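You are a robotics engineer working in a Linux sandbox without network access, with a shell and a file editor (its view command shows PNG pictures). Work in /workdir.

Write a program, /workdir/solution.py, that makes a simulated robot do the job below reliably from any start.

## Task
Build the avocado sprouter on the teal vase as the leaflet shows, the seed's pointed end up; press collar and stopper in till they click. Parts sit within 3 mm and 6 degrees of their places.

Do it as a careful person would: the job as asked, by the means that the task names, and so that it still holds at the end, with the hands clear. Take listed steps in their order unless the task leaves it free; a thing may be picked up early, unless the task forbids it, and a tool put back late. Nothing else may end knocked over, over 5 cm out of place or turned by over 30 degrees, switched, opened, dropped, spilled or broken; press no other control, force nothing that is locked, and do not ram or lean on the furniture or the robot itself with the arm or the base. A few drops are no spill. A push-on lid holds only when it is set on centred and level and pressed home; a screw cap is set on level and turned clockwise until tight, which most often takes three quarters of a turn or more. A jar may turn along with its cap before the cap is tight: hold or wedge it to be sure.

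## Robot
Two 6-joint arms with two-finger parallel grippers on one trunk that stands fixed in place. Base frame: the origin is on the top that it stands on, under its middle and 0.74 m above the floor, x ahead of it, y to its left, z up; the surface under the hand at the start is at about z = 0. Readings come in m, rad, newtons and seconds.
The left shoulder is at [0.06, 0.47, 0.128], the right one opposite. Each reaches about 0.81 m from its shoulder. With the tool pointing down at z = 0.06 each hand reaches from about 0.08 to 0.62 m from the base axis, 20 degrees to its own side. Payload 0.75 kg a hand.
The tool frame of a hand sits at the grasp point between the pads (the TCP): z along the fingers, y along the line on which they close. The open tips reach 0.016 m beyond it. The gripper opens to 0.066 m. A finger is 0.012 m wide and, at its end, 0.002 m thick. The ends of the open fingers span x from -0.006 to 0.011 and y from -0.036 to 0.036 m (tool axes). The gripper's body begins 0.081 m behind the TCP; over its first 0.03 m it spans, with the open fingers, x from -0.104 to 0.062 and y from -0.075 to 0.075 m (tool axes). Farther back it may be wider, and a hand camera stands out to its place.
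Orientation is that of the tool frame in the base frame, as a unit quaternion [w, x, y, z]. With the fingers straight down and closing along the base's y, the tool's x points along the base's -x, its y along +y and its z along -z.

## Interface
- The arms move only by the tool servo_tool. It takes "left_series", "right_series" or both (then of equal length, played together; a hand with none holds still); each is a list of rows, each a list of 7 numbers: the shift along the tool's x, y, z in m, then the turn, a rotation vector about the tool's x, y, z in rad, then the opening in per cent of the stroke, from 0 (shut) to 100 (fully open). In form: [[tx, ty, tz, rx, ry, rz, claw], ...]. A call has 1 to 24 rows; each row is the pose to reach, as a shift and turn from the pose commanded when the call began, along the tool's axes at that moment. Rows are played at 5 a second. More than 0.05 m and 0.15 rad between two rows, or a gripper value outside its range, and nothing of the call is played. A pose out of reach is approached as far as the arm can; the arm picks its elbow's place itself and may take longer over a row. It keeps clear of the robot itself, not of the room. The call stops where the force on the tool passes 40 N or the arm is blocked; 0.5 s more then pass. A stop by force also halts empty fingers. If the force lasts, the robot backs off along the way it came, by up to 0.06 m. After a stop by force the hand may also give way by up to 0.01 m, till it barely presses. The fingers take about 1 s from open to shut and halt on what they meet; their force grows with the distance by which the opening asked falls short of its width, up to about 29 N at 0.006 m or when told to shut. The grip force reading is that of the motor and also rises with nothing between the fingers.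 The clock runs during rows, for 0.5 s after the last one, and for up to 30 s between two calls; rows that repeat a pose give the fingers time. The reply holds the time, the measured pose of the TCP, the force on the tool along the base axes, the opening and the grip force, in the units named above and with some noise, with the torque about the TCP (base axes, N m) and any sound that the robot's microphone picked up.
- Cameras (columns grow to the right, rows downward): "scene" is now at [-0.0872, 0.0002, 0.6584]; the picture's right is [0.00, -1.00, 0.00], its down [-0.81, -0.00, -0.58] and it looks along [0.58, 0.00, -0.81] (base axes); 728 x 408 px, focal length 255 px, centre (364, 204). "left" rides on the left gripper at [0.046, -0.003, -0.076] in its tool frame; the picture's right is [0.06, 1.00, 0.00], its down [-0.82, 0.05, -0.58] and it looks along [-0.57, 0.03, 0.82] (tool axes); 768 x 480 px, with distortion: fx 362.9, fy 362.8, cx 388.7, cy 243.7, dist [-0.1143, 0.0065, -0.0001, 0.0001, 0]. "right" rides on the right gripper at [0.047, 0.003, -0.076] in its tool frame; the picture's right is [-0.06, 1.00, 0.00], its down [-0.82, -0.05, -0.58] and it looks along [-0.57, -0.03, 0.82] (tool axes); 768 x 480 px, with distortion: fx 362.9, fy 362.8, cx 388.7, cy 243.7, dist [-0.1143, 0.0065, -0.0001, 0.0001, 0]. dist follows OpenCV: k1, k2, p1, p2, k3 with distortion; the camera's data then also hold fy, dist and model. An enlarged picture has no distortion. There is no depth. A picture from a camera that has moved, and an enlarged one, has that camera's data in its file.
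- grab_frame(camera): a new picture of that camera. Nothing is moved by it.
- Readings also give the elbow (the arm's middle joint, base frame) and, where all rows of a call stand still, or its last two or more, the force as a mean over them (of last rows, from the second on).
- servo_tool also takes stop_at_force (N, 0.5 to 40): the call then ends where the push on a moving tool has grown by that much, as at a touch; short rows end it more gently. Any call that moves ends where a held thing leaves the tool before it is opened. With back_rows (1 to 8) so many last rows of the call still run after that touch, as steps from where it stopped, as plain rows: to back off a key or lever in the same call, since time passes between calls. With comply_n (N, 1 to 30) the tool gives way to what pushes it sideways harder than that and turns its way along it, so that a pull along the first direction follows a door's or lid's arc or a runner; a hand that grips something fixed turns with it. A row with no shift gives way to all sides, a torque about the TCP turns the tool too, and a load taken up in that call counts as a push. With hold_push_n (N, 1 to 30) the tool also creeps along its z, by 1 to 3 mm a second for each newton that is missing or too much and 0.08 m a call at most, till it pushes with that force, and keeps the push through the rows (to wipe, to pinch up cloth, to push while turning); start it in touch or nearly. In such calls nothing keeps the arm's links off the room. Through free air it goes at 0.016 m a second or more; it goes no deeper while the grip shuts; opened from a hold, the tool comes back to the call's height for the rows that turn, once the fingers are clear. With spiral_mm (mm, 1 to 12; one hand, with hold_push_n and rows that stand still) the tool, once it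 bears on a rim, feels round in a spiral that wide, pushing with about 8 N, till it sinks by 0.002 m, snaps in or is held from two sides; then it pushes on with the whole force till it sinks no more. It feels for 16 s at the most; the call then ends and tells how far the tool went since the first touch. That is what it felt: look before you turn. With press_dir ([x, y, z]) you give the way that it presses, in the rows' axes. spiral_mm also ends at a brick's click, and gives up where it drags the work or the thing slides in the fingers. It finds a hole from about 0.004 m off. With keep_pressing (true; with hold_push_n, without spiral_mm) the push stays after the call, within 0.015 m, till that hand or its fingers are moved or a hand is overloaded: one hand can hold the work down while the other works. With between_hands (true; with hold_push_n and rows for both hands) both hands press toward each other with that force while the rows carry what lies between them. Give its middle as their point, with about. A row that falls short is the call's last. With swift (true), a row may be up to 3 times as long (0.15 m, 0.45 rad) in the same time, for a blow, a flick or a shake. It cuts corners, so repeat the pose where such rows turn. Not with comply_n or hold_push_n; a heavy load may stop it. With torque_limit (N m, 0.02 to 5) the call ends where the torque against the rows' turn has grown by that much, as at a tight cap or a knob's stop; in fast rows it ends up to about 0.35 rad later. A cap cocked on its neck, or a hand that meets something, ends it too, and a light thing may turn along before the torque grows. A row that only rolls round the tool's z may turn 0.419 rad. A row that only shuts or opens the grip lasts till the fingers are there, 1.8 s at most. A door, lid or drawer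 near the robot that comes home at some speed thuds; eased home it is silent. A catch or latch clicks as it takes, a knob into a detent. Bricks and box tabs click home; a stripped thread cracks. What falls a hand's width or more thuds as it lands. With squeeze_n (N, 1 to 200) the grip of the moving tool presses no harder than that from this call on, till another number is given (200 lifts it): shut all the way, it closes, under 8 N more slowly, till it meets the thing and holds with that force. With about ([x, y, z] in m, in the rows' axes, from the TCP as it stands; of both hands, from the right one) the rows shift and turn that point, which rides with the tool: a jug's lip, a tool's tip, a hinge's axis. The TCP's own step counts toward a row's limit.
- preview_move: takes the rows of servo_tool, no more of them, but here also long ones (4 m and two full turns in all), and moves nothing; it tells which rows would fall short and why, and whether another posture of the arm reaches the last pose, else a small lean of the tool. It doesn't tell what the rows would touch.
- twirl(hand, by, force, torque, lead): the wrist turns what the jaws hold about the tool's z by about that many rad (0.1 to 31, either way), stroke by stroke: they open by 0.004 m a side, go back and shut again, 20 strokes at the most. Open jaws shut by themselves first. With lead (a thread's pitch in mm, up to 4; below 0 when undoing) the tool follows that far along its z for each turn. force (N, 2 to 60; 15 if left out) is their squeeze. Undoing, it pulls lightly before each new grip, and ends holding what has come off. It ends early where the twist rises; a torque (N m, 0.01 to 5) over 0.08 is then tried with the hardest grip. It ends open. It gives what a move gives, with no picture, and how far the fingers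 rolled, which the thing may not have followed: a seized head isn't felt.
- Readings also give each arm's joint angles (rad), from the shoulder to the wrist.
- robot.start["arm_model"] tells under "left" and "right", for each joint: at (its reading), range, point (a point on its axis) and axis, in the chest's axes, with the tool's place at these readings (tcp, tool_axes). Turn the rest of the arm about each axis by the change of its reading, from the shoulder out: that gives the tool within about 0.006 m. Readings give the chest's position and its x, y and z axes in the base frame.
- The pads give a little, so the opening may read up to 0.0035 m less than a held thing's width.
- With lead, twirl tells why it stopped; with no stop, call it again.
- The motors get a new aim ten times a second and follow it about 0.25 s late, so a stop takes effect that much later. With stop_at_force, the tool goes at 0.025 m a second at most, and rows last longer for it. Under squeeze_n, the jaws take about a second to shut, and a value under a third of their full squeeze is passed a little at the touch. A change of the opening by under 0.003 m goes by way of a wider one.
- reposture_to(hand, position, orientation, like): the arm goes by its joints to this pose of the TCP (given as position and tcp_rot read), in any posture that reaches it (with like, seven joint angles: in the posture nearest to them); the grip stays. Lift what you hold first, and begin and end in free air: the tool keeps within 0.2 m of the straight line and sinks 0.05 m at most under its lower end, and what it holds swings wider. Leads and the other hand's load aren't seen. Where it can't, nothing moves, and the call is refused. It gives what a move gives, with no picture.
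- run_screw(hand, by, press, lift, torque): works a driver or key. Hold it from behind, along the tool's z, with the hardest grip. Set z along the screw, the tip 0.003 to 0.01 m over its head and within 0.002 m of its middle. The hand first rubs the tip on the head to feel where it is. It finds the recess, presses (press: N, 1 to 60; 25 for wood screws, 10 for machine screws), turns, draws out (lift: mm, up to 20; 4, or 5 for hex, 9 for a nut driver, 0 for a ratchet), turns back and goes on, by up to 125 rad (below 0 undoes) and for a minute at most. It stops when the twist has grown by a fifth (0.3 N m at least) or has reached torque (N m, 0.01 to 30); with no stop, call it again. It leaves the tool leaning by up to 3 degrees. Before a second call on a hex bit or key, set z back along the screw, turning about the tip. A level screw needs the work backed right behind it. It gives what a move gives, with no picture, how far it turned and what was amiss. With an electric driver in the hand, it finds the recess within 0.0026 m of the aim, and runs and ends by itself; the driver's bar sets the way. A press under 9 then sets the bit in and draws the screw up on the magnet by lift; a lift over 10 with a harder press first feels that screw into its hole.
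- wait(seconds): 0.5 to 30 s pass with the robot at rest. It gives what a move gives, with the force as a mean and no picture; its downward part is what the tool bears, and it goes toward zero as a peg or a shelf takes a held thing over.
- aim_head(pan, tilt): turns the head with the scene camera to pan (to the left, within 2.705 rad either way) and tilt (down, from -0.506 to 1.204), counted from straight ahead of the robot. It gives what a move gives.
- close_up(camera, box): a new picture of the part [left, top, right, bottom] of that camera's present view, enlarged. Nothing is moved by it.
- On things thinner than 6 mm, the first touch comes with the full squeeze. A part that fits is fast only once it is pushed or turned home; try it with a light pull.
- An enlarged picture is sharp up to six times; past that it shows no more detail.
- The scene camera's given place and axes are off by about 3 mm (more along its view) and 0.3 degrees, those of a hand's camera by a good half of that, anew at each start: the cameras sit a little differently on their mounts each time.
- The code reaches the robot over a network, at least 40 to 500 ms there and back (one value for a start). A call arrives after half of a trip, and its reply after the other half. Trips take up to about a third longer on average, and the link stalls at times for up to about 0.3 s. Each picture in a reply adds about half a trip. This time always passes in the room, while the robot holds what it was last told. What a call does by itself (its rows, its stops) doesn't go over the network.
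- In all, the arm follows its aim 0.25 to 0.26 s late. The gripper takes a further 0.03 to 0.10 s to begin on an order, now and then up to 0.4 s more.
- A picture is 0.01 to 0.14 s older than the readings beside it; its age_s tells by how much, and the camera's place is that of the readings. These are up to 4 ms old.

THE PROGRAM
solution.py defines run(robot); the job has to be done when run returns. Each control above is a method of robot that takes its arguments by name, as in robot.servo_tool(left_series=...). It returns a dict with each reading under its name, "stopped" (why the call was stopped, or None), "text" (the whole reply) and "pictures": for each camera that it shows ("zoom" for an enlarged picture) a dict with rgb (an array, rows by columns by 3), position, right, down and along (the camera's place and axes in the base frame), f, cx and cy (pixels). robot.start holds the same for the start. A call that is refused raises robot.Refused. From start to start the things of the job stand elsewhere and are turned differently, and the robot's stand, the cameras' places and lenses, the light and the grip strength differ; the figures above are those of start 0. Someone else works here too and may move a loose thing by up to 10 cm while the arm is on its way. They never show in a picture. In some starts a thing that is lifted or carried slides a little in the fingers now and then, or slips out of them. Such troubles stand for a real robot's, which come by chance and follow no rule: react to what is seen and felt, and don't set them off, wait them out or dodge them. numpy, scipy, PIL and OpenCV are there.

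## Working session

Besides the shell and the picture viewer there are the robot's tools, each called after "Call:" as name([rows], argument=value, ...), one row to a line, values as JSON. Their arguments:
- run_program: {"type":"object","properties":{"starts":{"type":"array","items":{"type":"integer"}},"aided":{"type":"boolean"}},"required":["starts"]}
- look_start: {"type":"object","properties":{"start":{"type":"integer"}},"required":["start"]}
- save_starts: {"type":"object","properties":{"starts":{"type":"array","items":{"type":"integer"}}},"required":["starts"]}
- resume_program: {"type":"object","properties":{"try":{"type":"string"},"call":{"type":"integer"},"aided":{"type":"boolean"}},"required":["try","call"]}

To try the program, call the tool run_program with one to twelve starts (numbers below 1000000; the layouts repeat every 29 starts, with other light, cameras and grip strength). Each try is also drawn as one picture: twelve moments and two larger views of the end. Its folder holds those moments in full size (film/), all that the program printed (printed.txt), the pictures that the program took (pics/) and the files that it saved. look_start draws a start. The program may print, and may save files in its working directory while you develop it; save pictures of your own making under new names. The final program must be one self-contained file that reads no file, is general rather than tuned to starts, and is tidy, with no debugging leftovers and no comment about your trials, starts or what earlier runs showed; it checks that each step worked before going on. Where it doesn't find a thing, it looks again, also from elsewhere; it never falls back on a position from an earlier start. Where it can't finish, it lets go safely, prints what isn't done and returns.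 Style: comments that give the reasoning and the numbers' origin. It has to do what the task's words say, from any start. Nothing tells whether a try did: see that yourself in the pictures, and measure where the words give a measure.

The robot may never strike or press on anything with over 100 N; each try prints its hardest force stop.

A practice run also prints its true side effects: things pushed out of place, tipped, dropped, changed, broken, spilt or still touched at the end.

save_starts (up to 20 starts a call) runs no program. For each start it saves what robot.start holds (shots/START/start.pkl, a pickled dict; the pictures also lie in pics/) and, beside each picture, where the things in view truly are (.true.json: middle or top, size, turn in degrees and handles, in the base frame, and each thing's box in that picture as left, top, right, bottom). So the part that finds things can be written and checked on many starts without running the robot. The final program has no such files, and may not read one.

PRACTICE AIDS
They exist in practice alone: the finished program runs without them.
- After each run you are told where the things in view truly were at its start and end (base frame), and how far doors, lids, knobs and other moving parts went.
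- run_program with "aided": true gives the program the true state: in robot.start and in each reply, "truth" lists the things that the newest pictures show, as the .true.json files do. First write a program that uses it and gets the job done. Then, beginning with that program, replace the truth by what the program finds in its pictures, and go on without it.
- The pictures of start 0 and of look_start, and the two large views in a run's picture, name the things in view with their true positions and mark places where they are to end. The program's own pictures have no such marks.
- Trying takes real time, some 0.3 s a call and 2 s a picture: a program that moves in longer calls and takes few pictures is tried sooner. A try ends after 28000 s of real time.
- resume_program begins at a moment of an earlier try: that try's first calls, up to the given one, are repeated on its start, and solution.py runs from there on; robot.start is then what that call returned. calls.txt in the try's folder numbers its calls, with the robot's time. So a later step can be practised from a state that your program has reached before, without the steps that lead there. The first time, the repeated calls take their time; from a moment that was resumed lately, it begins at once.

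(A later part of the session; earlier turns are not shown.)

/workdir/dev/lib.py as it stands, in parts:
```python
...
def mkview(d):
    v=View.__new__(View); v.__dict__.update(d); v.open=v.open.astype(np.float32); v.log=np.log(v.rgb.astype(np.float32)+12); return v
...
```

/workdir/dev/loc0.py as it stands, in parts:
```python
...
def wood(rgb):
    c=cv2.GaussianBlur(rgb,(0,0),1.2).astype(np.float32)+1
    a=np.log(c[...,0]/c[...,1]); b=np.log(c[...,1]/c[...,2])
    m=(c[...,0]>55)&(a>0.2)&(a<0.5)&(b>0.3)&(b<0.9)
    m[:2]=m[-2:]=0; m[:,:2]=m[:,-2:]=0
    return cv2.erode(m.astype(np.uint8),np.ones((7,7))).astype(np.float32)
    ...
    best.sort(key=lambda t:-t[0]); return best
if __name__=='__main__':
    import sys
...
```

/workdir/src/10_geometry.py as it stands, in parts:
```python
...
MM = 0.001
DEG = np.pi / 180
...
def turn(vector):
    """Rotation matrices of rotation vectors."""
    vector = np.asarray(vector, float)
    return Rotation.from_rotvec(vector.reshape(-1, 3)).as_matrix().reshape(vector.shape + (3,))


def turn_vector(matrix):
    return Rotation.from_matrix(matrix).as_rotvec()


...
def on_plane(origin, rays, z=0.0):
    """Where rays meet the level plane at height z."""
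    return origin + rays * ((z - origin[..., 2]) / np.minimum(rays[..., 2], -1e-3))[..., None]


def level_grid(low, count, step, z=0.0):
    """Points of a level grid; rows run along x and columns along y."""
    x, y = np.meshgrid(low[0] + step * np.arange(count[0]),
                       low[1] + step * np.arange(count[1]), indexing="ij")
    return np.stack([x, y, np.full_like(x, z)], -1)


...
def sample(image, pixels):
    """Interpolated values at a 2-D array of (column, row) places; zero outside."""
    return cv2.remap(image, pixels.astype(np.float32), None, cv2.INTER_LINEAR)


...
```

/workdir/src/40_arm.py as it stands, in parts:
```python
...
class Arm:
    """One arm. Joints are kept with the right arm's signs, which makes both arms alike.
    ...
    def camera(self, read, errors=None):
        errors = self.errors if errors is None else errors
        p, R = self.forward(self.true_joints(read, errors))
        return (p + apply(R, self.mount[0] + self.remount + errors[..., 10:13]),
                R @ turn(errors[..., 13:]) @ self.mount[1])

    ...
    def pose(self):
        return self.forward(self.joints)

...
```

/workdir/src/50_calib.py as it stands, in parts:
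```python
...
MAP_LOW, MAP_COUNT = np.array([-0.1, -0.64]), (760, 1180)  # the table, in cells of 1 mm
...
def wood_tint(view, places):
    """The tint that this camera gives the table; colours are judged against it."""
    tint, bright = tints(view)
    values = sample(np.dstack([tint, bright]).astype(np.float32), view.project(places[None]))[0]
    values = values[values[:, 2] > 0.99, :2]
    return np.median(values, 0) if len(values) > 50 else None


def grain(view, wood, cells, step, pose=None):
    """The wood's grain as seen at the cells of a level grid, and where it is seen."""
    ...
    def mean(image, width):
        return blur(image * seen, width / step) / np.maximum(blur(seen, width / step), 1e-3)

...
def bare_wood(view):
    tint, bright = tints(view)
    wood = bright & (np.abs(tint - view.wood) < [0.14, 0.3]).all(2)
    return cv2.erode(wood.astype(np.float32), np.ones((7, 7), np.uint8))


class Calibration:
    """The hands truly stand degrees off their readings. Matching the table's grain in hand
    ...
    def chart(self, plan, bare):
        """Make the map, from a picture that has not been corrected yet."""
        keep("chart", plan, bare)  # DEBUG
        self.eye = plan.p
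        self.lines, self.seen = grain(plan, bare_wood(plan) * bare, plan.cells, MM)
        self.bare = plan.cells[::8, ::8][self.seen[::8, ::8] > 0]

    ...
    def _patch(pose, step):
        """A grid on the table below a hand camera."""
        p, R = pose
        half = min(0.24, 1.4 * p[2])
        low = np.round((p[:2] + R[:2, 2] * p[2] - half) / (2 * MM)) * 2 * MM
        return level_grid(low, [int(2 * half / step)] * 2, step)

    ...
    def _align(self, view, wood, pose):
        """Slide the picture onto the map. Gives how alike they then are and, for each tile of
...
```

```bash
cd /workdir && for s in 58 64 48 42 65 61; do echo == $s; grep -E "^learn|^fingers" runs/022_start$s/log.txt | cut -c1-110 | head -24; done
```

```text
== 58
fingers left [1.4 1.4 0.6] 0.8413885831832886
learn left 0.96 37 moved [ 0.7  1.2 -0.1] [-1.23 -0.83 -0.64] rms 0.1
learn left 0.96 36 moved [-0.3 -2.  -0.4] [ 0.06 -0.05 -0.13] rms 0.14
learn left 0.95 40 moved [ 0.6 -0.3 -0.8] [-0.   -0.07 -0.06] rms 0.18
learn left 0.92 32 moved [-1.6  0.4  0.6] [-0.13 -0.02 -0.03] rms 0.23
learn left 0.87 27 moved [ 0.1  0.3 -0.5] [ 0.1  -0.01  0.  ] rms 0.23
fingers right [ 3.6 -1.8 -3.3] 0.9998380541801453
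learn right 0.96 32 moved [2.2 2.9 0.6] [-6.31 -1.34 -0.53] rms 0.22
learn right 0.93 24 moved [ 2.1 -1.6 -2.8] [-0.65  0.01 -0.18] rms 0.24
learn right 0.75 24 moved [-0.1  0.3 -0.8] [-0.24  0.19  0.01] rms 0.61
learn right 0.92 25 moved [  1.2   1.7 -11.4] [-1.42  0.22 -0.03] rms 0.64
learn right 0.96 34 moved [ 0.7  0.3 -0.2] [ 0.05 -0.13  0.1 ] rms 0.63
learn left 0.85 16 moved [-0.  -0.4 -0.2] [-0.05 -0.01 -0.  ] rms 0.63
learn right 0.9 18 moved [-0.2 -0.4  0.4] [-0.03 -0.12  0.05] rms 0.64
learn right 0.89 19 moved [-0.9  0.3 -1.6] [-0.43  0.22 -0.08] rms 0.67
learn right 0.0 0 
learn right 0.82 17 moved [ 0.5 -0.3 -0.2] [-0.03 -0.   -0.07] rms 0.67
== 64
fingers left [ 0.7 -3.5  0.7] 0.9914787411689758
learn left 0.95 27 moved [1.4 0.1 0.8] [-0.89  1.26 -1.18] rms 0.13
learn left 0.95 35 moved [ 0.7  4.8 -0.1] [-0.12  0.05  0.18] rms 0.15
learn left 0.93 37 moved [ 0.2 -0.1  1.4] [0.05 0.   0.13] rms 0.19
fingers right [ 3.1  1.4 -0.8] 0.9583291411399841
learn right 0.0 0 
learn right 0.95 31 moved [-12.3   2.3  -5.2] [ 3.29 -0.45 -0.31] rms 0.19
learn right 0.97 40 moved [ 8.3 -1.9 -1. ] [ 0.18 -0.25  0.49] rms 0.23
learn right 0.9 23 moved [ 6.8 -2.7 -1.1] [-0.11 -0.24  0.43] rms 0.29
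learn right 0.92 24 moved [-1.3 -0.8 -0.5] [ 0.15 -0.09 -0.22] rms 0.37
learn right 0.78 9 moved [-1.8  3.4 -0.2] [0.25 0.21 0.07] rms 0.39
learn right 0.81 18 moved [-1.3  0.2  1. ] [ 0.12  0.16 -0.09] rms 2.7
learn left 0.74 11 moved [-0.4  0.1  0.1] [-0.03  0.03 -0.  ] rms 2.64
learn right 0.75 15 moved [ 0.7 -1.5 -0.3] [ 0.01  0.09 -0.07] rms 2.59
== 48
fingers left [-1.8 -0.6  1.5] 0.9999261498451233
learn left 0.52 19 
learn left 0.96 36 moved [-1.1 -1.6 -4.8] [ 0.75 -2.71  0.38] rms 0.11
learn left 0.95 40 moved [ 1.6 -0.1  2.8] [ 0.14 -0.07  0.24] rms 0.17
learn left 0.93 29 moved [ 0.5  1.  -0. ] [ 0.16  0.04 -0.02] rms 0.19
fingers right [ 2.5 -0.5 -1.6] 0.999779999256134
learn right 0.94 27 moved [-1.5  3.7 -2.4] [-3.75 -3.14  2.27] rms 0.19
learn right 0.95 22 moved [2.5 2.5 1.7] [0.1  0.19 0.17] rms 0.23
learn right 0.74 19 moved [-2.4  0.9 -0.1] [ 0.43  0.27 -0.08] rms 2.52
learn right 0.95 32 moved [ 3.1 -3.3  0.1] [ 0.22  0.49 -0.04] rms 2.34
learn right 0.73 11 moved [-0.5 -0.3 -0.1] [-0.04  0.04 -0.01] rms 2.28
learn right 0.96 18 moved [-0.7 -1.  -1.1] [-0.12  0.05 -0.  ] rms 2.2
learn right 0.87 17 moved [0.5 0.3 0.1] [-0.07  0.04  0.06] rms 2.14
learn right 0.89 16 moved [ 0.1  0.2 -0. ] [ 0.01 -0.01  0.01] rms 2.08
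learn left 0.96 19 moved [-1.7  1.5  1.3] [-0.03  0.01 -0.  ] rms 2.04
learn right 0.66 7 moved [-1.6 -0.2 -0.5] [-0.1   0.24  0.01] rms 2.0
learn right 0.8 15 moved [-0.2 -0.5 -0.1] [-0.01  0.31 -0.1 ] rms 1.96
== 42
fingers left [-1.4  0.6  2.8] 0.9999979734420776
learn left 0.56 16 
learn left 0.55 12 
learn left 0.68 23 moved [-21.   -6.1   9. ] [-0.71 -4.39  0.4 ] rms 0.59
learn left 0.91 27 moved [26.8 -0.9 -4.7] [-2.45  2.28  1.38] rms 2.14
learn left 0.85 21 moved [ 1.4  0.5 -0.2] [-0.27  0.02  0.08] rms 1.92
fingers right [4.3 0.4 0.2] 0.9999937415122986
learn right 0.94 32 moved [ 1.  -5.4  1. ] [ 0.33  0.04 -1.71] rms 1.6
learn right 0.96 29 moved [-5.7 -0.1 -1.5] [ 0.07 -0.11 -0.28] rms 1.42
learn right 0.97 39 moved [0.4 1.5 0.6] [-0.05  0.03  0.17] rms 1.27
learn right 0.92 31 moved [ 1.2 -0.7 -0.3] [ 0.06 -0.07  0.03] rms 1.16
learn right 0.93 32 moved [-0.8  0.2 -0.8] [ 0.06 -0.03  0.1 ] rms 1.09
learn right 0.78 6 moved [ 3.5  0.3 -0.4] [-0.17 -0.67  0.12] rms 1.39
learn left 0.88 17 moved [-0.2 -0.3  0. ] [-0.05 -0.01  0.04] rms 1.35
learn right 0.97 14 moved [-0.7  0.  -0.2] [0.14 0.19 0.  ] rms 1.37
learn right 0.96 20 moved [-1.2 -0.4 -0. ] [-0.02  0.37 -0.05] rms 1.4
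learn right 0.9 19 moved [-0.5  0.3 -0.1] [0.02 0.07 0.08] rms 1.37
== 65
fingers left [ 1.1 -1.4 -0.4] 0.999998927116394
learn left 0.96 35 moved [1.5 3.5 0.3] [ 0.39  0.01 -3.28] rms 0.12
learn left 0.95 36 moved [-2.2  2.1 -0.8] [0.01 0.08 0.22] rms 0.13
learn left 0.94 37 moved [ 0.9  0.  -0.4] [0.11 0.14 0.13] rms 0.2
learn left 0.93 31 moved [-1.3  0.3  1. ] [-0.19  0.01  0.  ] rms 0.22
learn left 0.88 25 moved [-0.  -0.1 -0.3] [-0.08 -0.01  0.06] rms 0.23
fingers right [-0.1  0.6 -0.8] 0.999991238117218
learn right 0.95 31 moved [-6.8  3.2 -4.9] [-2.23 -1.81  4.81] rms 0.22
learn right 0.94 25 moved [5.2 8.2 2.8] [0.05 0.04 0.51] rms 0.26
learn right 0.95 30 moved [0.7 1.  0.9] [0.22 0.21 0.03] rms 0.27
learn right 0.93 33 moved [ 1.7 -0.9  0.8] [0.09 0.11 0.01] rms 0.28
learn right 0.94 32 moved [-0.2 -0.  -0.3] [-0.08  0.08  0.03] rms 0.29
learn right 0.93 17 moved [-0.2 -0.3 -0. ] [-0.07  0.04  0.02] rms 0.31
learn left 0.75 11 moved [ 0.4  0.  -0.1] [ 0.03 -0.12  0.02] rms 0.32
learn right 0.86 26 moved [0.2 0.1 0.2] [ 0.02  0.03 -0.03] rms 0.32
learn left 0.89 19 moved [-0.2 -0.1 -0.1] [0.   0.02 0.01] rms 0.32
== 61
fingers left [ 0.3 -1.9 -1.8] 0.9583311676979065
learn left 0.96 39 moved [ 2.6  5.5 -0.1] [-1.5  -0.46 -2.28] rms 0.12
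learn left 0.96 35 moved [-3.3 -1.1  0.5] [-0.08  0.01  0.08] rms 0.14
learn left 0.94 36 moved [-0.3  0.1  0.5] [-0.06  0.   -0.01] rms 0.17
learn left 0.94 34 moved [0.3 0.3 1.3] [-0.12 -0.02  0.02] rms 0.21
learn left 0.95 18 moved [-0.1  0.3 -0.2] [0.06 0.04 0.  ] rms 0.21
fingers right [-1.1 -0.2 -3.2] 0.9666584730148315
learn right 0.94 34 moved [ 1.2  4.9 -4.9] [-1.91 -3.5   1.02] rms 0.21
learn right 0.95 25 moved [0.6 7.9 1.2] [0.23 0.18 0.44] rms 0.23
learn right 0.96 32 moved [ 2.1 -0.7  0.7] [ 0.15 -0.01 -0.  ] rms 0.28
learn right 0.87 23 moved [-1.6 -0.5  5.3] [ 0.13 -0.46  0.05] rms 0.6
learn right 0.96 36 moved [ 0.4  0.4 -2.3] [-0.03  0.2  -0.04] rms 0.71
learn right 0.95 9 moved [0. 0. 0.] [ 0.01 -0.01  0.  ] rms 0.7
learn left 0.83 17 moved [-0.3  0.4 -0. ] [0.07 0.03 0.03] rms 0.7
```

```bash
cd /workdir && grep -vE "nudge|lower|route|^learn|^fingers" runs/022_start61/log.txt | cut -c1-170 | head -120
```

```text
tray 0.073
  spot vase 0.61
    vase [0.72]
  found vase [ 0.01 -0.    1.  ] | true [0.288, 0.074, 0.056] tilt 0 mine [289.9  78.   56.2] 0.5
      refit 0.41 0.46
  perched? collar 0.41
  spot cradle 0.78
    cradle [0.91, 0.48, 0.33, 0.36, 0.47]
  found cradle [0.  0.1 1. ] | true [0.4, -0.029, 0.011] tilt 6 mine [404.7 -25.1   9.4] 5.6
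  spot stopper 0.79
    stopper [0.94, 0.67, 0.52, 0.42, 0.37]
  found stopper [ 0. -0.  1.] | true [0.377, 0.149, 0.012] tilt 0 mine [380.1 153.9  11.5] 0.1
  spot seed 0.76
    seed [0.94, 0.85, 0.37, 0.51, 0.39]
  found seed [ 0.01 -0.02  1.  ] | true [0.113, -0.314, 0.022] tilt 0 mine [ 115.5 -310.4   22.2] 1.5
  spot dome 0.79
    dome [0.76, 0.3, 0.19, 0.24, 0.3]
  found dome [-0. -0.  1.] | true [0.188, -0.062, 0.042] tilt 0 mine [190.6 -58.2  41.8] 0.2
  spot collar 0.34
    collar [0.93, 0.38, 0.36, 0.32, 0.4]
  found collar [0. 0. 1.] | true [0.372, -0.258, 0.016] tilt 0 mine [ 375.  -253.7   15.9] 0.1
  confirm vase zoom_on 0.76
  confirm cradle zoom_on 0.86
  confirm stopper zoom_on 0.82
  confirm seed zoom_on 0.97
  confirm dome zoom_on 0.7
  confirm collar zoom_on 0.72
  direct 1.39
[44] collar right 1.39 pitch 18 [0.293 0.074 0.104]
  confirm vase zoom_on 0.75
  confirm cradle zoom_on 0.87
  confirm stopper zoom_on 0.81
  confirm seed zoom_on 0.97
  confirm dome zoom_on 0.7
  confirm collar look_at 0.18
      refit 0.17 0.22
[48] Setback: the collar is no longer where it was
tray 0.072
  spot vase 0.61
    vase [0.79]
  found vase [0.02 0.   1.  ] | true [0.288, 0.074, 0.056] tilt 0 mine [292.4  74.1  56.4] 0.9
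      refit 0.26 0.44
  perched? collar 0.44
  spot cradle 0.78
    cradle [0.9, 0.49, 0.32, 0.33, 0.47]
  found cradle [-0.    0.1   0.99] | true [0.4, -0.029, 0.011] tilt 6 mine [410.1 -27.7   9.4] 5.8
  spot stopper 0.79
    stopper [0.94, 0.67, 0.51, 0.47, 0.44]
  found stopper [-0.  0.  1.] | true [0.377, 0.149, 0.012] tilt 0 mine [383.7 151.1  11.5] 0.2
  spot seed 0.76
    seed [0.97, 0.89, 0.46, 0.41, 0.5]
  found seed [ 0.01 -0.02  1.  ] | true [0.113, -0.314, 0.022] tilt 0 mine [ 122.8 -314.7   22.3] 1.0
  spot dome 0.79
    dome [0.76, 0.3, 0.2, 0.3, 0.31]
  found dome [-0.01  0.    1.  ] | true [0.188, -0.062, 0.042] tilt 0 mine [195.6 -62.5  41.6] 0.6
  spot collar 0.37
    collar [0.96, 0.4, 0.34, 0.35, 0.33]
  found collar [-0.  0.  1.] | true [0.364, -0.2, 0.016] tilt 0 mine [ 373.7 -198.9   16. ] 0.1
  confirm vase zoom_on 0.77
  confirm cradle zoom_on 0.87
  confirm stopper zoom_on 0.81
  confirm seed zoom_on 0.96
  confirm dome zoom_on 0.7
  confirm collar zoom_on 0.76
  direct 1.14
[62] collar right 1.14 pitch 18 [0.292 0.074 0.104]
  confirm vase zoom_on 0.77
  confirm cradle zoom_on 0.87
  confirm stopper zoom_on 0.82
  confirm seed zoom_on 0.94
  confirm dome zoom_on 0.7
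  confirm collar look_at 0.92
    collar [0.89, 0.51, 0.36, 0.29, 0.32]
  standoff [-0.4  0.2  0.3] [-0.01 -0.    1.  ] 0.89 | true [0.364, -0.2, 0.016] tilt 0 mine [ 373.4 -198.6   16.3] 0.4
  arrive [-0.5  1.   2.9]
  width 0.0562
      refit 0.89 0.88
  load [-2.8  0.2 -1.9] [ 0.1 -0.5 -0. ] 0.89 0.0562 | true [0.364, -0.197, 0.036] tilt 0 mine [ 373.7 -195.5   37. ] 0.4
  direct inf
  confirm stopper look_at 0.0
      refit 0.0 0.0
[82] Setback: the stopper is no longer where it was
tray 0.072
  spot vase 0.61
    vase [0.8]
  found vase [0.01 0.   1.  ] | true [0.288, 0.074, 0.056] tilt 0 mine [292.4  74.1  56.4] 0.8
      refit 0.41 0.46
  perched? collar 0.41
  spot cradle 0.78
    cradle [0.9, 0.48, 0.31, 0.34, 0.45]
  found cradle [-0.    0.1   0.99] | true [0.4, -0.029, 0.011] tilt 6 mine [410.1 -27.7   9.4] 5.8
  spot stopper 0.79
    stopper [0.95, 0.66, 0.48, 0.46, 0.46]
  found stopper [-0.  0.  1.] | true [0.377, 0.149, 0.012] tilt 0 mine [383.7 151.1  11.5] 0.2
  spot seed 0.76
    seed [0.96, 0.9, 0.5, 0.38, 0.43]
  found seed [ 0.01 -0.02  1.  ] | true [0.113, -0.314, 0.022] tilt 0 mine [ 122.7 -314.7   22.3] 1.0
  spot dome 0.79
    dome [0.75, 0.3, 0.2, 0.26, 0.31]
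  found dome [-0.01  0.    1.  ] | true [0.188, -0.062, 0.042] tilt 0 mine [195.5 -62.5  41.6] 0.7
  spot collar 0.26
    collar [0.2, 0.18, 0.18, 0.14, 0.18]
  spot collar 0.23
    collar [0.21, 0.21, 0.19, 0.23, 0.25]
  spot collar 0.17
    collar [0.27, 0.19, 0.25, 0.34, 0.35]
  spot collar 0.35
    collar [0.27, 0.2, 0.21, 0.19, 0.26]
  spot collar 0.21
    collar [0.23, 0.18, 0.17, 0.18, 0.19]
  spot collar 0.12
    collar [0.08, 0.12, 0.12, 0.11, 0.13]
  spot collar 0.25
    collar [0.13, 0.15, 0.16, 0.15, 0.13]
  spot collar 0.2
    collar [0.15, 0.09, 0.16, 0.26, 0.16]
  spot collar 0.19
    collar [0.12, 0.15, 0.13, 0.11, 0.14]
  spot collar 0.24
    collar [0.34, 0.22, 0.24, 0.39, 0.26]
```

View /workdir/runs/022_start61/film.png

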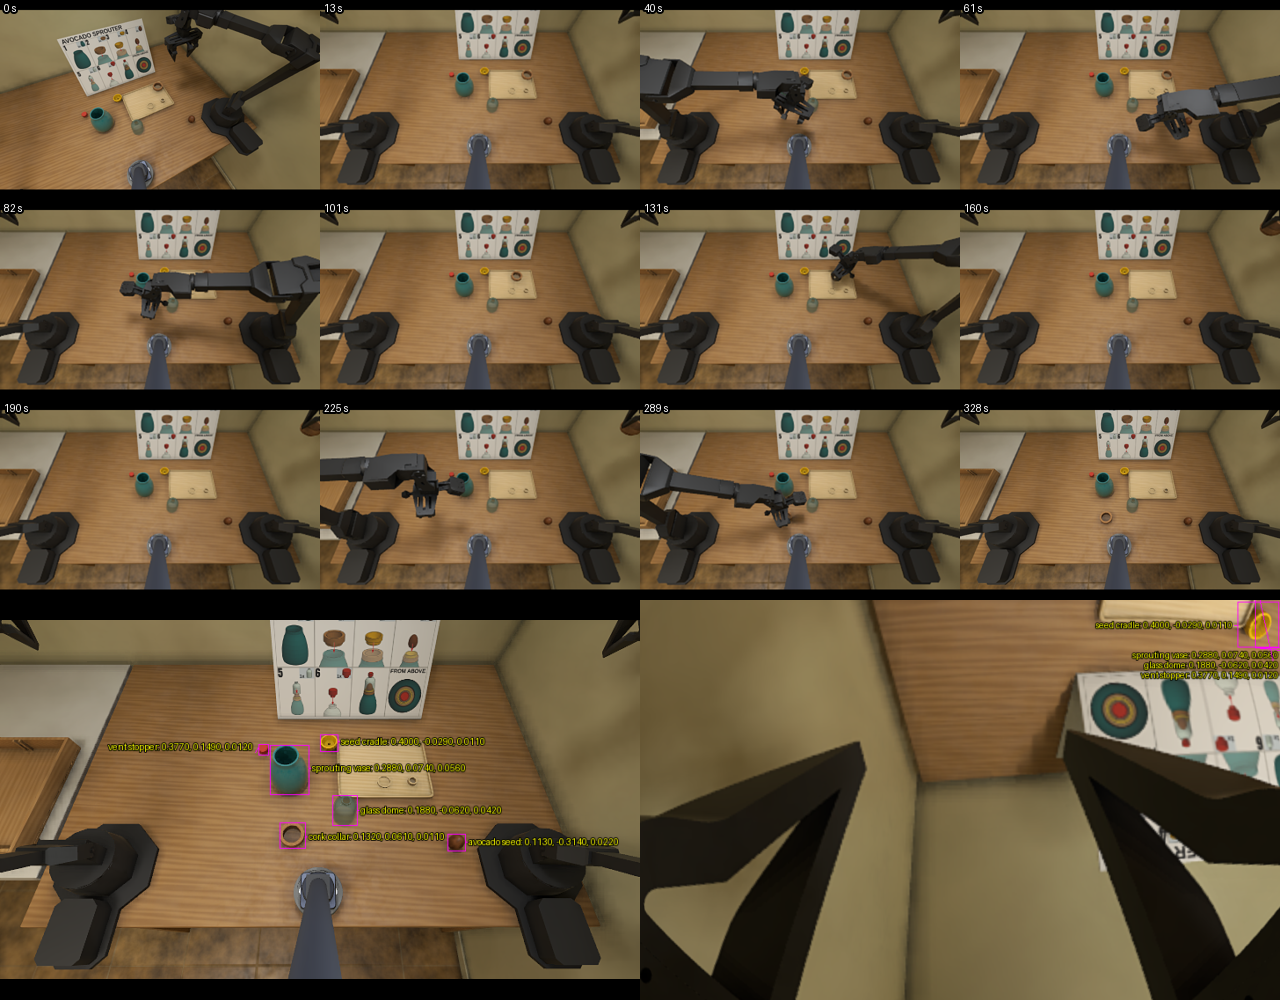

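```bash
cd /workdir && ls runs/*/keep.pkl && cat > dev/cal.py <<'EOF'
exec(open('/workdir/dev/lib.py').read())
VERB=[False]
def log(*a,**k):
    if VERB[0]: print(*a,**k)
def keep(*a): pass
def show(*a): pass
def note(*a): print(*a)
class FakeLink:
    def __init__(s,start): s.start=start
def load(run):
    recs=[]
    with open(f'/workdir/runs/{run}/keep.pkl','rb') as f:
        while True:
            try: recs.append(pickle.load(f))
            except EOFError: break
    link=FakeLink(recs[0][1]); arms=[Arm(link,'left'),Arm(link,'right')]
    cal=Calibration(arms); views=[]
    for r in recs[1:]:
        if r[0]=='chart':
            plan=mkview(r[1]); plan.rgb=plan.rgb.astype(np.float32); plan.cells=level_grid(MAP_LOW,MAP_COUNT,MM)
            if plan.rgb.shape[:2]!=tuple(MAP_COUNT): return None
            cal.chart(plan,r[2]); cal.plan=plan
        if r[0]=='learn':
            arm=arms[r[1]=='right']; v=mkview(r[2]); v.mount,v.remount=r[3],r[4]; views.append((arm,v))
    return cal,views
def prime(arm,v):
    arm.mount,arm.remount,arm.read=v.mount,v.remount,v.read; v.p,v.R=arm.camera(v.read)
EOF
cat > dev/c1.py <<'EOF'
exec(open('/workdir/dev/cal.py').read())
cal,views=load(sys.argv[1])
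cv2.imwrite('/tmp/map.png',np.vstack([np.uint8(np.clip(cal.plan.rgb[...,::-1]*1.4,0,255)),np.dstack([np.uint8(np.clip(128+50*cal.lines,0,255))]*3)])[::-1,::-1])
ims=[cv2.resize(np.uint8(255*(v.rgb[...,::-1]/255.)**.7),None,fx=.5,fy=.5,interpolation=cv2.INTER_AREA) for a,v in views]
while len(ims)%4: ims.append(ims[0]*0)
cv2.imwrite('/tmp/views.png',np.vstack([np.hstack(ims[i:i+4]) for i in range(0,len(ims),4)]))
EOF
python3 dev/c1.py 022_start42
```

```text
runs/016_start37/keep.pkl
runs/016_start39/keep.pkl
runs/022_start42/keep.pkl
runs/022_start48/keep.pkl
runs/022_start58/keep.pkl
runs/022_start61/keep.pkl
runs/022_start64/keep.pkl
runs/022_start65/keep.pkl
```

View /tmp/map.png

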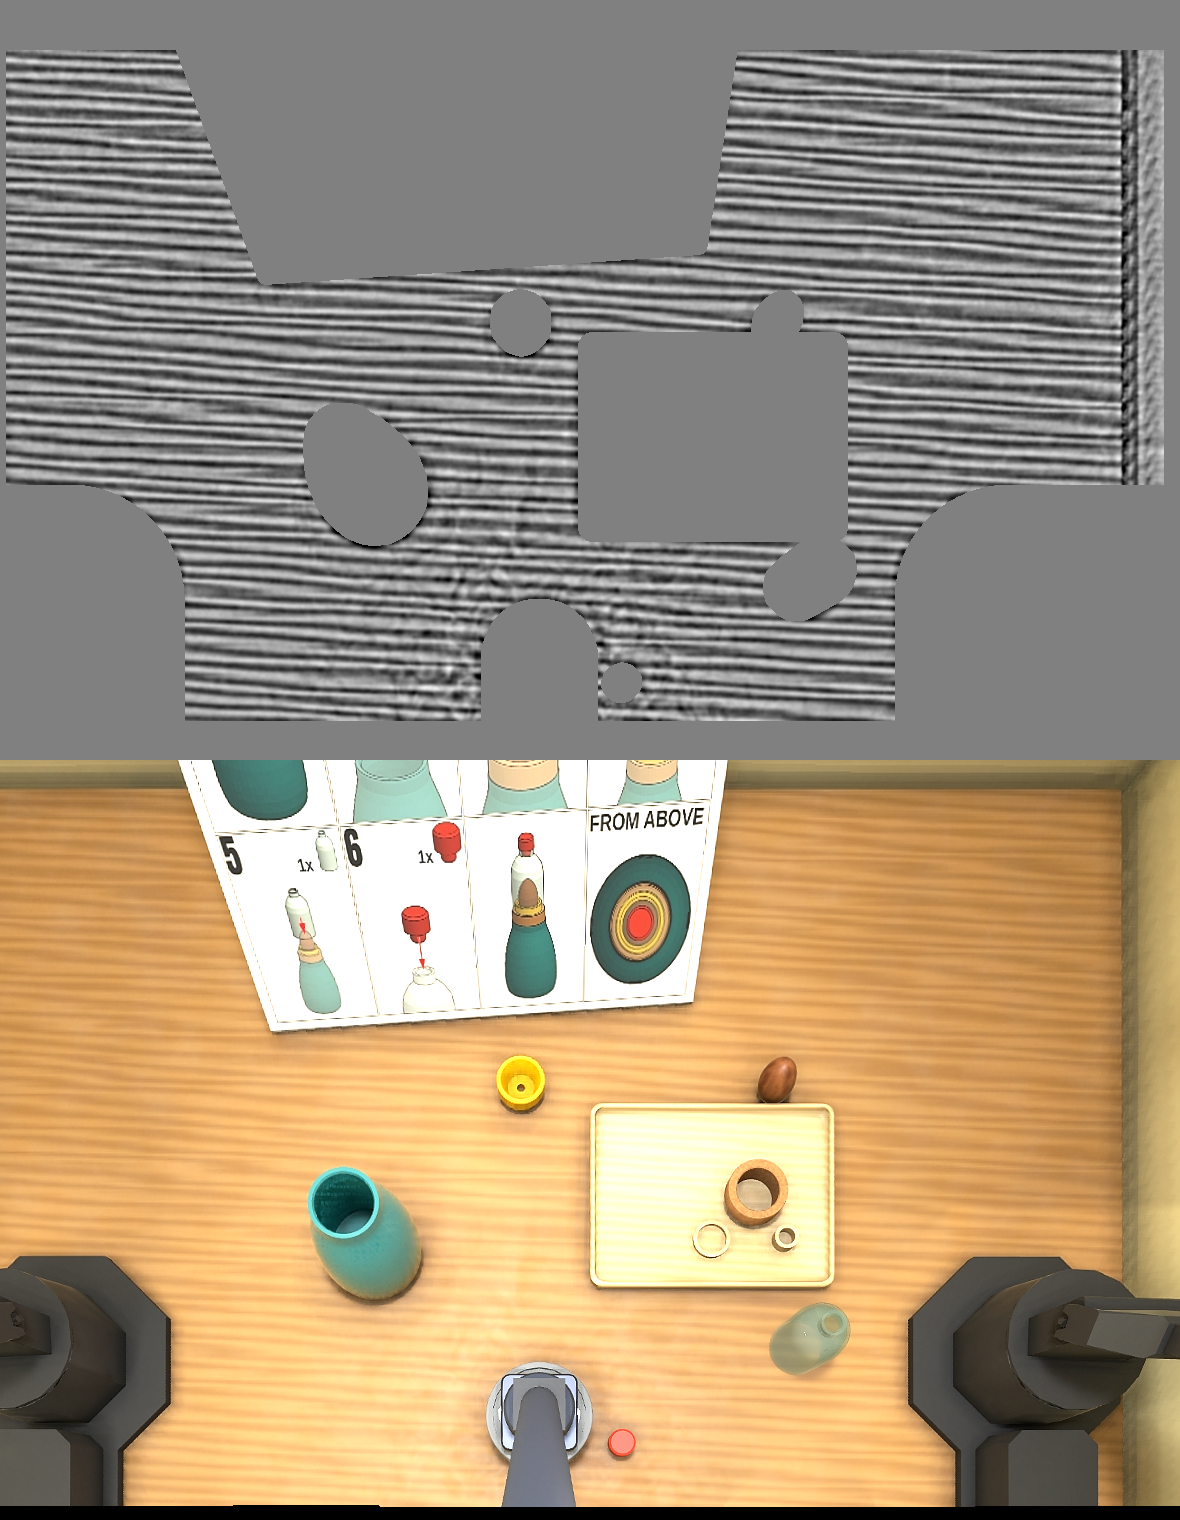

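View /tmp/views.png

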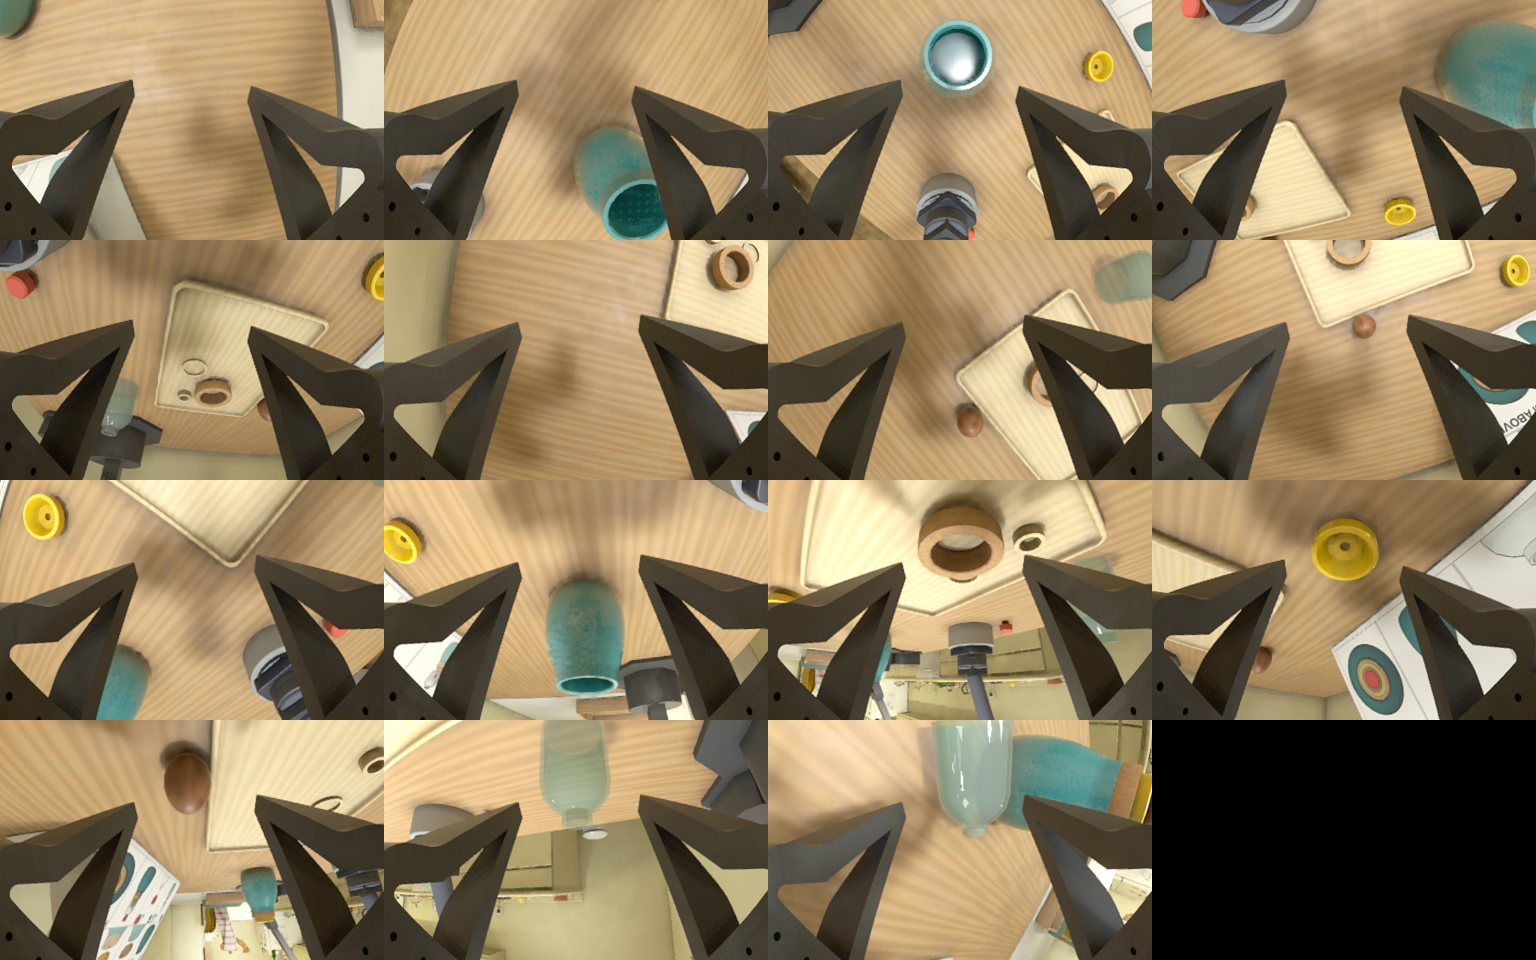

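```bash
cd /workdir && cp -r src /tmp/src_022 && cat > dev/c2.py <<'EOF'
exec(open('/workdir/dev/cal.py').read())
def search(self, view, wood, pivot, N=60000, P=2048, seed=0):
    cells = self._patch((view.p, view.R), MM)
    lines, seen = grain(view, wood, cells, MM)
    mapped = sample(self.seen, (cells[..., 1::-1] - MAP_LOW[::-1]) / MM)
    chance = np.random.default_rng(seed)
    picks = chance.permutation(np.flatnonzero(np.abs(lines) * mapped > 0.8))[:400]
    rays, values = np.float32(cells.reshape(-1, 3)[picks] - view.p), np.sign(lines.ravel()[picks])
    focus = view.p + rays.mean(0)
    def poses(x):
        R = turn(x[:, 3:])
        return focus + x[:, :3] + R @ (view.p - focus), R
    def likeness(x, count):
        out=[]
        for xx in np.array_split(x, 1+len(x)//2000):
            p, R = map(np.float32, poses(xx))
            places = on_plane(p[:, None], rays[:count] @ np.swapaxes(R, 1, 2))
            out.append(sample(self.lines, (places[..., 1::-1] - np.float32(MAP_LOW[::-1])) / MM) @ values[:count]/count)
        return np.concatenate(out)
    x = chance.normal(size=(N, 6)) * np.repeat([8 * MM, 4 * DEG], 3) * np.linspace(0, 1, N)[:, None] ** 0.25
    x[:, :3] += np.cross(x[:, 3:], focus - pivot)
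    x = x[np.argsort(-likeness(x, 120))[:P]]
    while len(x) > 8:
        steps = chance.normal(size=(len(x), 8, 6)) * np.repeat([1.5 * MM, 0.5 * DEG], 3) * np.linspace(0,1.2,8)[:,None]
        brood = x[:, None] + steps
        score = likeness(brood.reshape(-1, 6), 400).reshape(len(x), -1)
        x = brood[np.arange(len(x)), score.argmax(1)][np.argsort(-score.max(1))[:int(len(x) * .6)]]
    p, R = poses(x)
    return list(zip(p, R @ view.R)), likeness(x,400)
if __name__=='__main__':
  for run in sys.argv[1:]:
    cal,views=load(run); print('==',run)
    cal.seen[:, :62]=0; cal.lines*=cal.seen
    for arm,v in views:
        prime(arm,v)
        if cal.wood.get(arm.side) is None: cal.wood[arm.side]=wood_tint(v,cal.bare)
        v.wood=cal.wood[arm.side]; wood=bare_wood(v)
        t=time.time(); found,sc=search(cal,v,wood,arm.pose[0]); t=time.time()-t
        out=[]
        for (p,R),s in list(zip(found,sc))[:3]:
            a,ties=cal._align(v,wood,(p,R)); out.append(f'{s:.2f}>{a:.2f} {np.round((p-v.p)/MM).astype(int)} {np.round(turn_vector(R@v.R.T)/DEG,1)}')
        print(arm.side[0],f'z{v.p[2]:.2f} {t:.1f}s',' | '.join(out))
EOF
python3 dev/c2.py 022_start42 022_start61
```

```text
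== 022_start42
l z0.25 1.2s 1.13>0.95 [-4 -2 -4] [ 0.6 -1.1  0.9] | 1.13>0.95 [-6  1 -4] [ 0.2 -1.5  0.9] | 1.13>0.95 [-5 -2 -4] [ 0.2 -1.4  1. ]
l z0.23 1.2s 1.13>0.96 [-5 -1 -4] [-0.8 -1.1  1. ] | 1.13>0.96 [-6  1 -5] [-0.9 -1.2  0.8] | 1.13>0.96 [-7  0 -5] [-1.  -1.4  1. ]
l z0.28 1.3s 1.11>0.95 [-6  1 -4] [-1.3 -0.9  0.7] | 1.11>0.95 [-5  2 -4] [-1.3 -0.6  0.7] | 1.10>0.95 [-4  4 -4] [-1.5 -0.4  0.8]
l z0.21 1.3s 1.12>0.91 [-5 -6 -2] [-0.3 -0.4  1.5] | 1.12>0.91 [-5 -6 -2] [-0.4 -0.4  1.4] | 1.12>0.91 [-6  0 -4] [-0.4 -0.8  1.4]
l z0.18 1.1s 1.11>0.85 [-5 -1 -4] [-1.  -0.2  1.3] | 1.11>0.85 [-5  0 -4] [-1.3 -0.4  1.3] | 1.11>0.85 [-5 -4 -5] [-1.4 -0.3  1.2]
r z0.25 1.1s 1.14>0.95 [-6  2 -1] [ 0.4 -0.2 -1.5] | 1.14>0.95 [-5  4  0] [ 0.3  0.1 -1.5] | 1.14>0.95 [-6  6 -1] [-0.  -0.2 -1.5]
r z0.23 1.0s 1.14>0.96 [-5 -2 -1] [ 0.1  0.2 -1.6] | 1.14>0.96 [-4 -2 -1] [-0.   0.3 -1.8] | 1.14>0.96 [-5 -6 -1] [ 0.5  0.2 -1.4]
r z0.27 0.7s 1.12>0.97 [-4  5  0] [ 0.1  0.5 -1.5] | 1.12>0.97 [-4  4 -1] [-0.2  0.5 -1.5] | 1.12>0.97 [-4  2  1] [ 0.2  0.6 -1.3]
r z0.20 0.8s 1.15>0.92 [-1 -3 -1] [ 0.1  0.6 -1.5] | 1.15>0.92 [-2 -3 -2] [ 0.5  0.5 -1.7] | 1.15>0.92 [-2 -4 -2] [ 0.4  0.4 -1.5]
r z0.17 0.9s 1.12>0.93 [-3  3 -3] [ 0.1  0.7 -1.5] | 1.12>0.93 [-2  2 -3] [ 0.2  0.8 -1.4] | 1.12>0.93 [-1  1 -3] [ 0.3  0.9 -1.3]
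r z0.10 0.8s 0.93>0.00 [-1 -8 -3] [ 0.4  1.3 -1.9] | 0.93>0.00 [ 1 -4 -4] [-0.   1.7 -1.6] | 0.93>0.00 [ 1 -5 -1] [-0.1  1.1 -1.2]
l z0.12 0.7s 1.08>0.88 [-4  1 -6] [-1.7 -0.8  0.7] | 1.08>0.88 [-5 -1 -4] [-1.1 -0.8  1.2] | 1.07>0.88 [-4 -2 -4] [-1.2 -0.6  1. ]
r z0.11 0.7s 1.14>0.97 [-4 -6  2] [-0.3  1.7 -2.4] | 1.14>0.97 [-4 -7  1] [ 0.3  1.6 -2.2] | 1.14>0.97 [-4 -6 -1] [ 0.5  0.9 -2.1]
r z0.13 0.8s 1.12>0.96 [ 0 -1  0] [-0.4  0.7 -1.5] | 1.12>0.96 [ 0 -1  2] [-0.7  0.2 -1.3] | 1.12>0.96 [0 1 0] [-0.7  0.5 -1.2]
r z0.12 0.7s 1.09>0.90 [-2 -1  2] [-0.7  1.3 -1.1] | 1.08>0.90 [-2 -2  1] [-0.4  1.3 -1.1] | 1.08>0.90 [-2 -3  2] [-0.7  1.2 -1. ]
== 022_start61
l z0.25 0.9s 1.16>0.96 [4 4 1] [-1.3 -0.4 -2.3] | 1.16>0.96 [3 0 1] [-1.4 -0.4 -2.2] | 1.15>0.96 [4 3 1] [-1.2 -0.3 -2.3]
l z0.22 0.9s 1.12>0.96 [2 8 0] [-1.4  1.  -2.2] | 1.12>0.96 [3 7 1] [-1.1  1.2 -2. ] | 1.12>0.96 [3 8 1] [-1.2  1.3 -2.1]
l z0.28 0.9s 1.13>0.94 [1 3 2] [-0.1  0.7 -2.6] | 1.13>0.94 [3 2 1] [-0.   1.1 -2.6] | 1.12>0.94 [3 2 1] [ 0.2  1.  -2.7]
l z0.20 0.7s 1.09>0.94 [1 5 2] [-1.5  0.3 -2.5] | 1.09>0.94 [2 4 3] [-1.3  0.6 -2.4] | 1.09>0.94 [2 4 2] [-1.5  0.3 -2.5]
l z0.16 0.8s 1.10>0.95 [5 4 4] [ 0.3 -0.1 -2.1] | 1.10>0.95 [5 4 5] [ 0.5  0.1 -1.9] | 1.10>0.95 [4 7 2] [-0.5 -0.7 -2.6]
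r z0.25 0.9s 1.09>0.94 [ 1 11 -5] [-2.1 -3.4  1.1] | 1.09>0.94 [ 1  7 -5] [-2.1 -3.3  1. ] | 1.09>0.94 [ 0 11 -6] [-2.  -3.5  1.1]
r z0.23 1.0s 1.07>0.95 [-3 10 -5] [ 4.1 -1.2  1.1] | 1.06>0.95 [-10   2  -4] [ 3.4 -2.5  1.2] | 1.05>0.95 [-6  2 -3] [ 3.4 -1.7  1.4]
r z0.28 1.0s 1.09>0.96 [-3 11 -3] [ 1.8 -2.5 -0.2] | 1.08>0.96 [-2  8 -4] [ 2.4 -2.3 -0.1] | 1.08>0.96 [-4 10 -4] [ 2.2 -2.8 -0. ]
r z0.20 1.0s 1.05>0.95 [-7 17  0] [ 1.6 -3.4  1.2] | 1.03>0.95 [-7 14  1] [ 1.9 -3.4  0.8] | 1.02>0.95 [-4 18  1] [ 1.1 -3.1  1.8]
r z0.16 1.0s 1.14>0.96 [-9 15  2] [ 2.7 -2.5  0.7] | 1.12>0.96 [-8  8  1] [ 2.9 -2.4  1. ] | 1.10>0.96 [-7  9  2] [ 3.  -2.3  1.1]
r z0.12 1.1s 1.02>0.00 [0 4 3] [-0.5 -2.6  0.4] | 1.02>0.95 [-1  6  4] [-0.9 -2.6 -0.1] | 1.02>0.95 [-1  3  1] [-0.3 -3.2  0.6]
l z0.12 1.3s 0.98>0.83 [ 3 10  2] [-1.2  0.1 -2.4] | 0.97>0.83 [2 9 2] [-0.9 -0.2 -2.2] | 0.97>0.83 [2 9 3] [-0.5 -0.2 -2.2]
```

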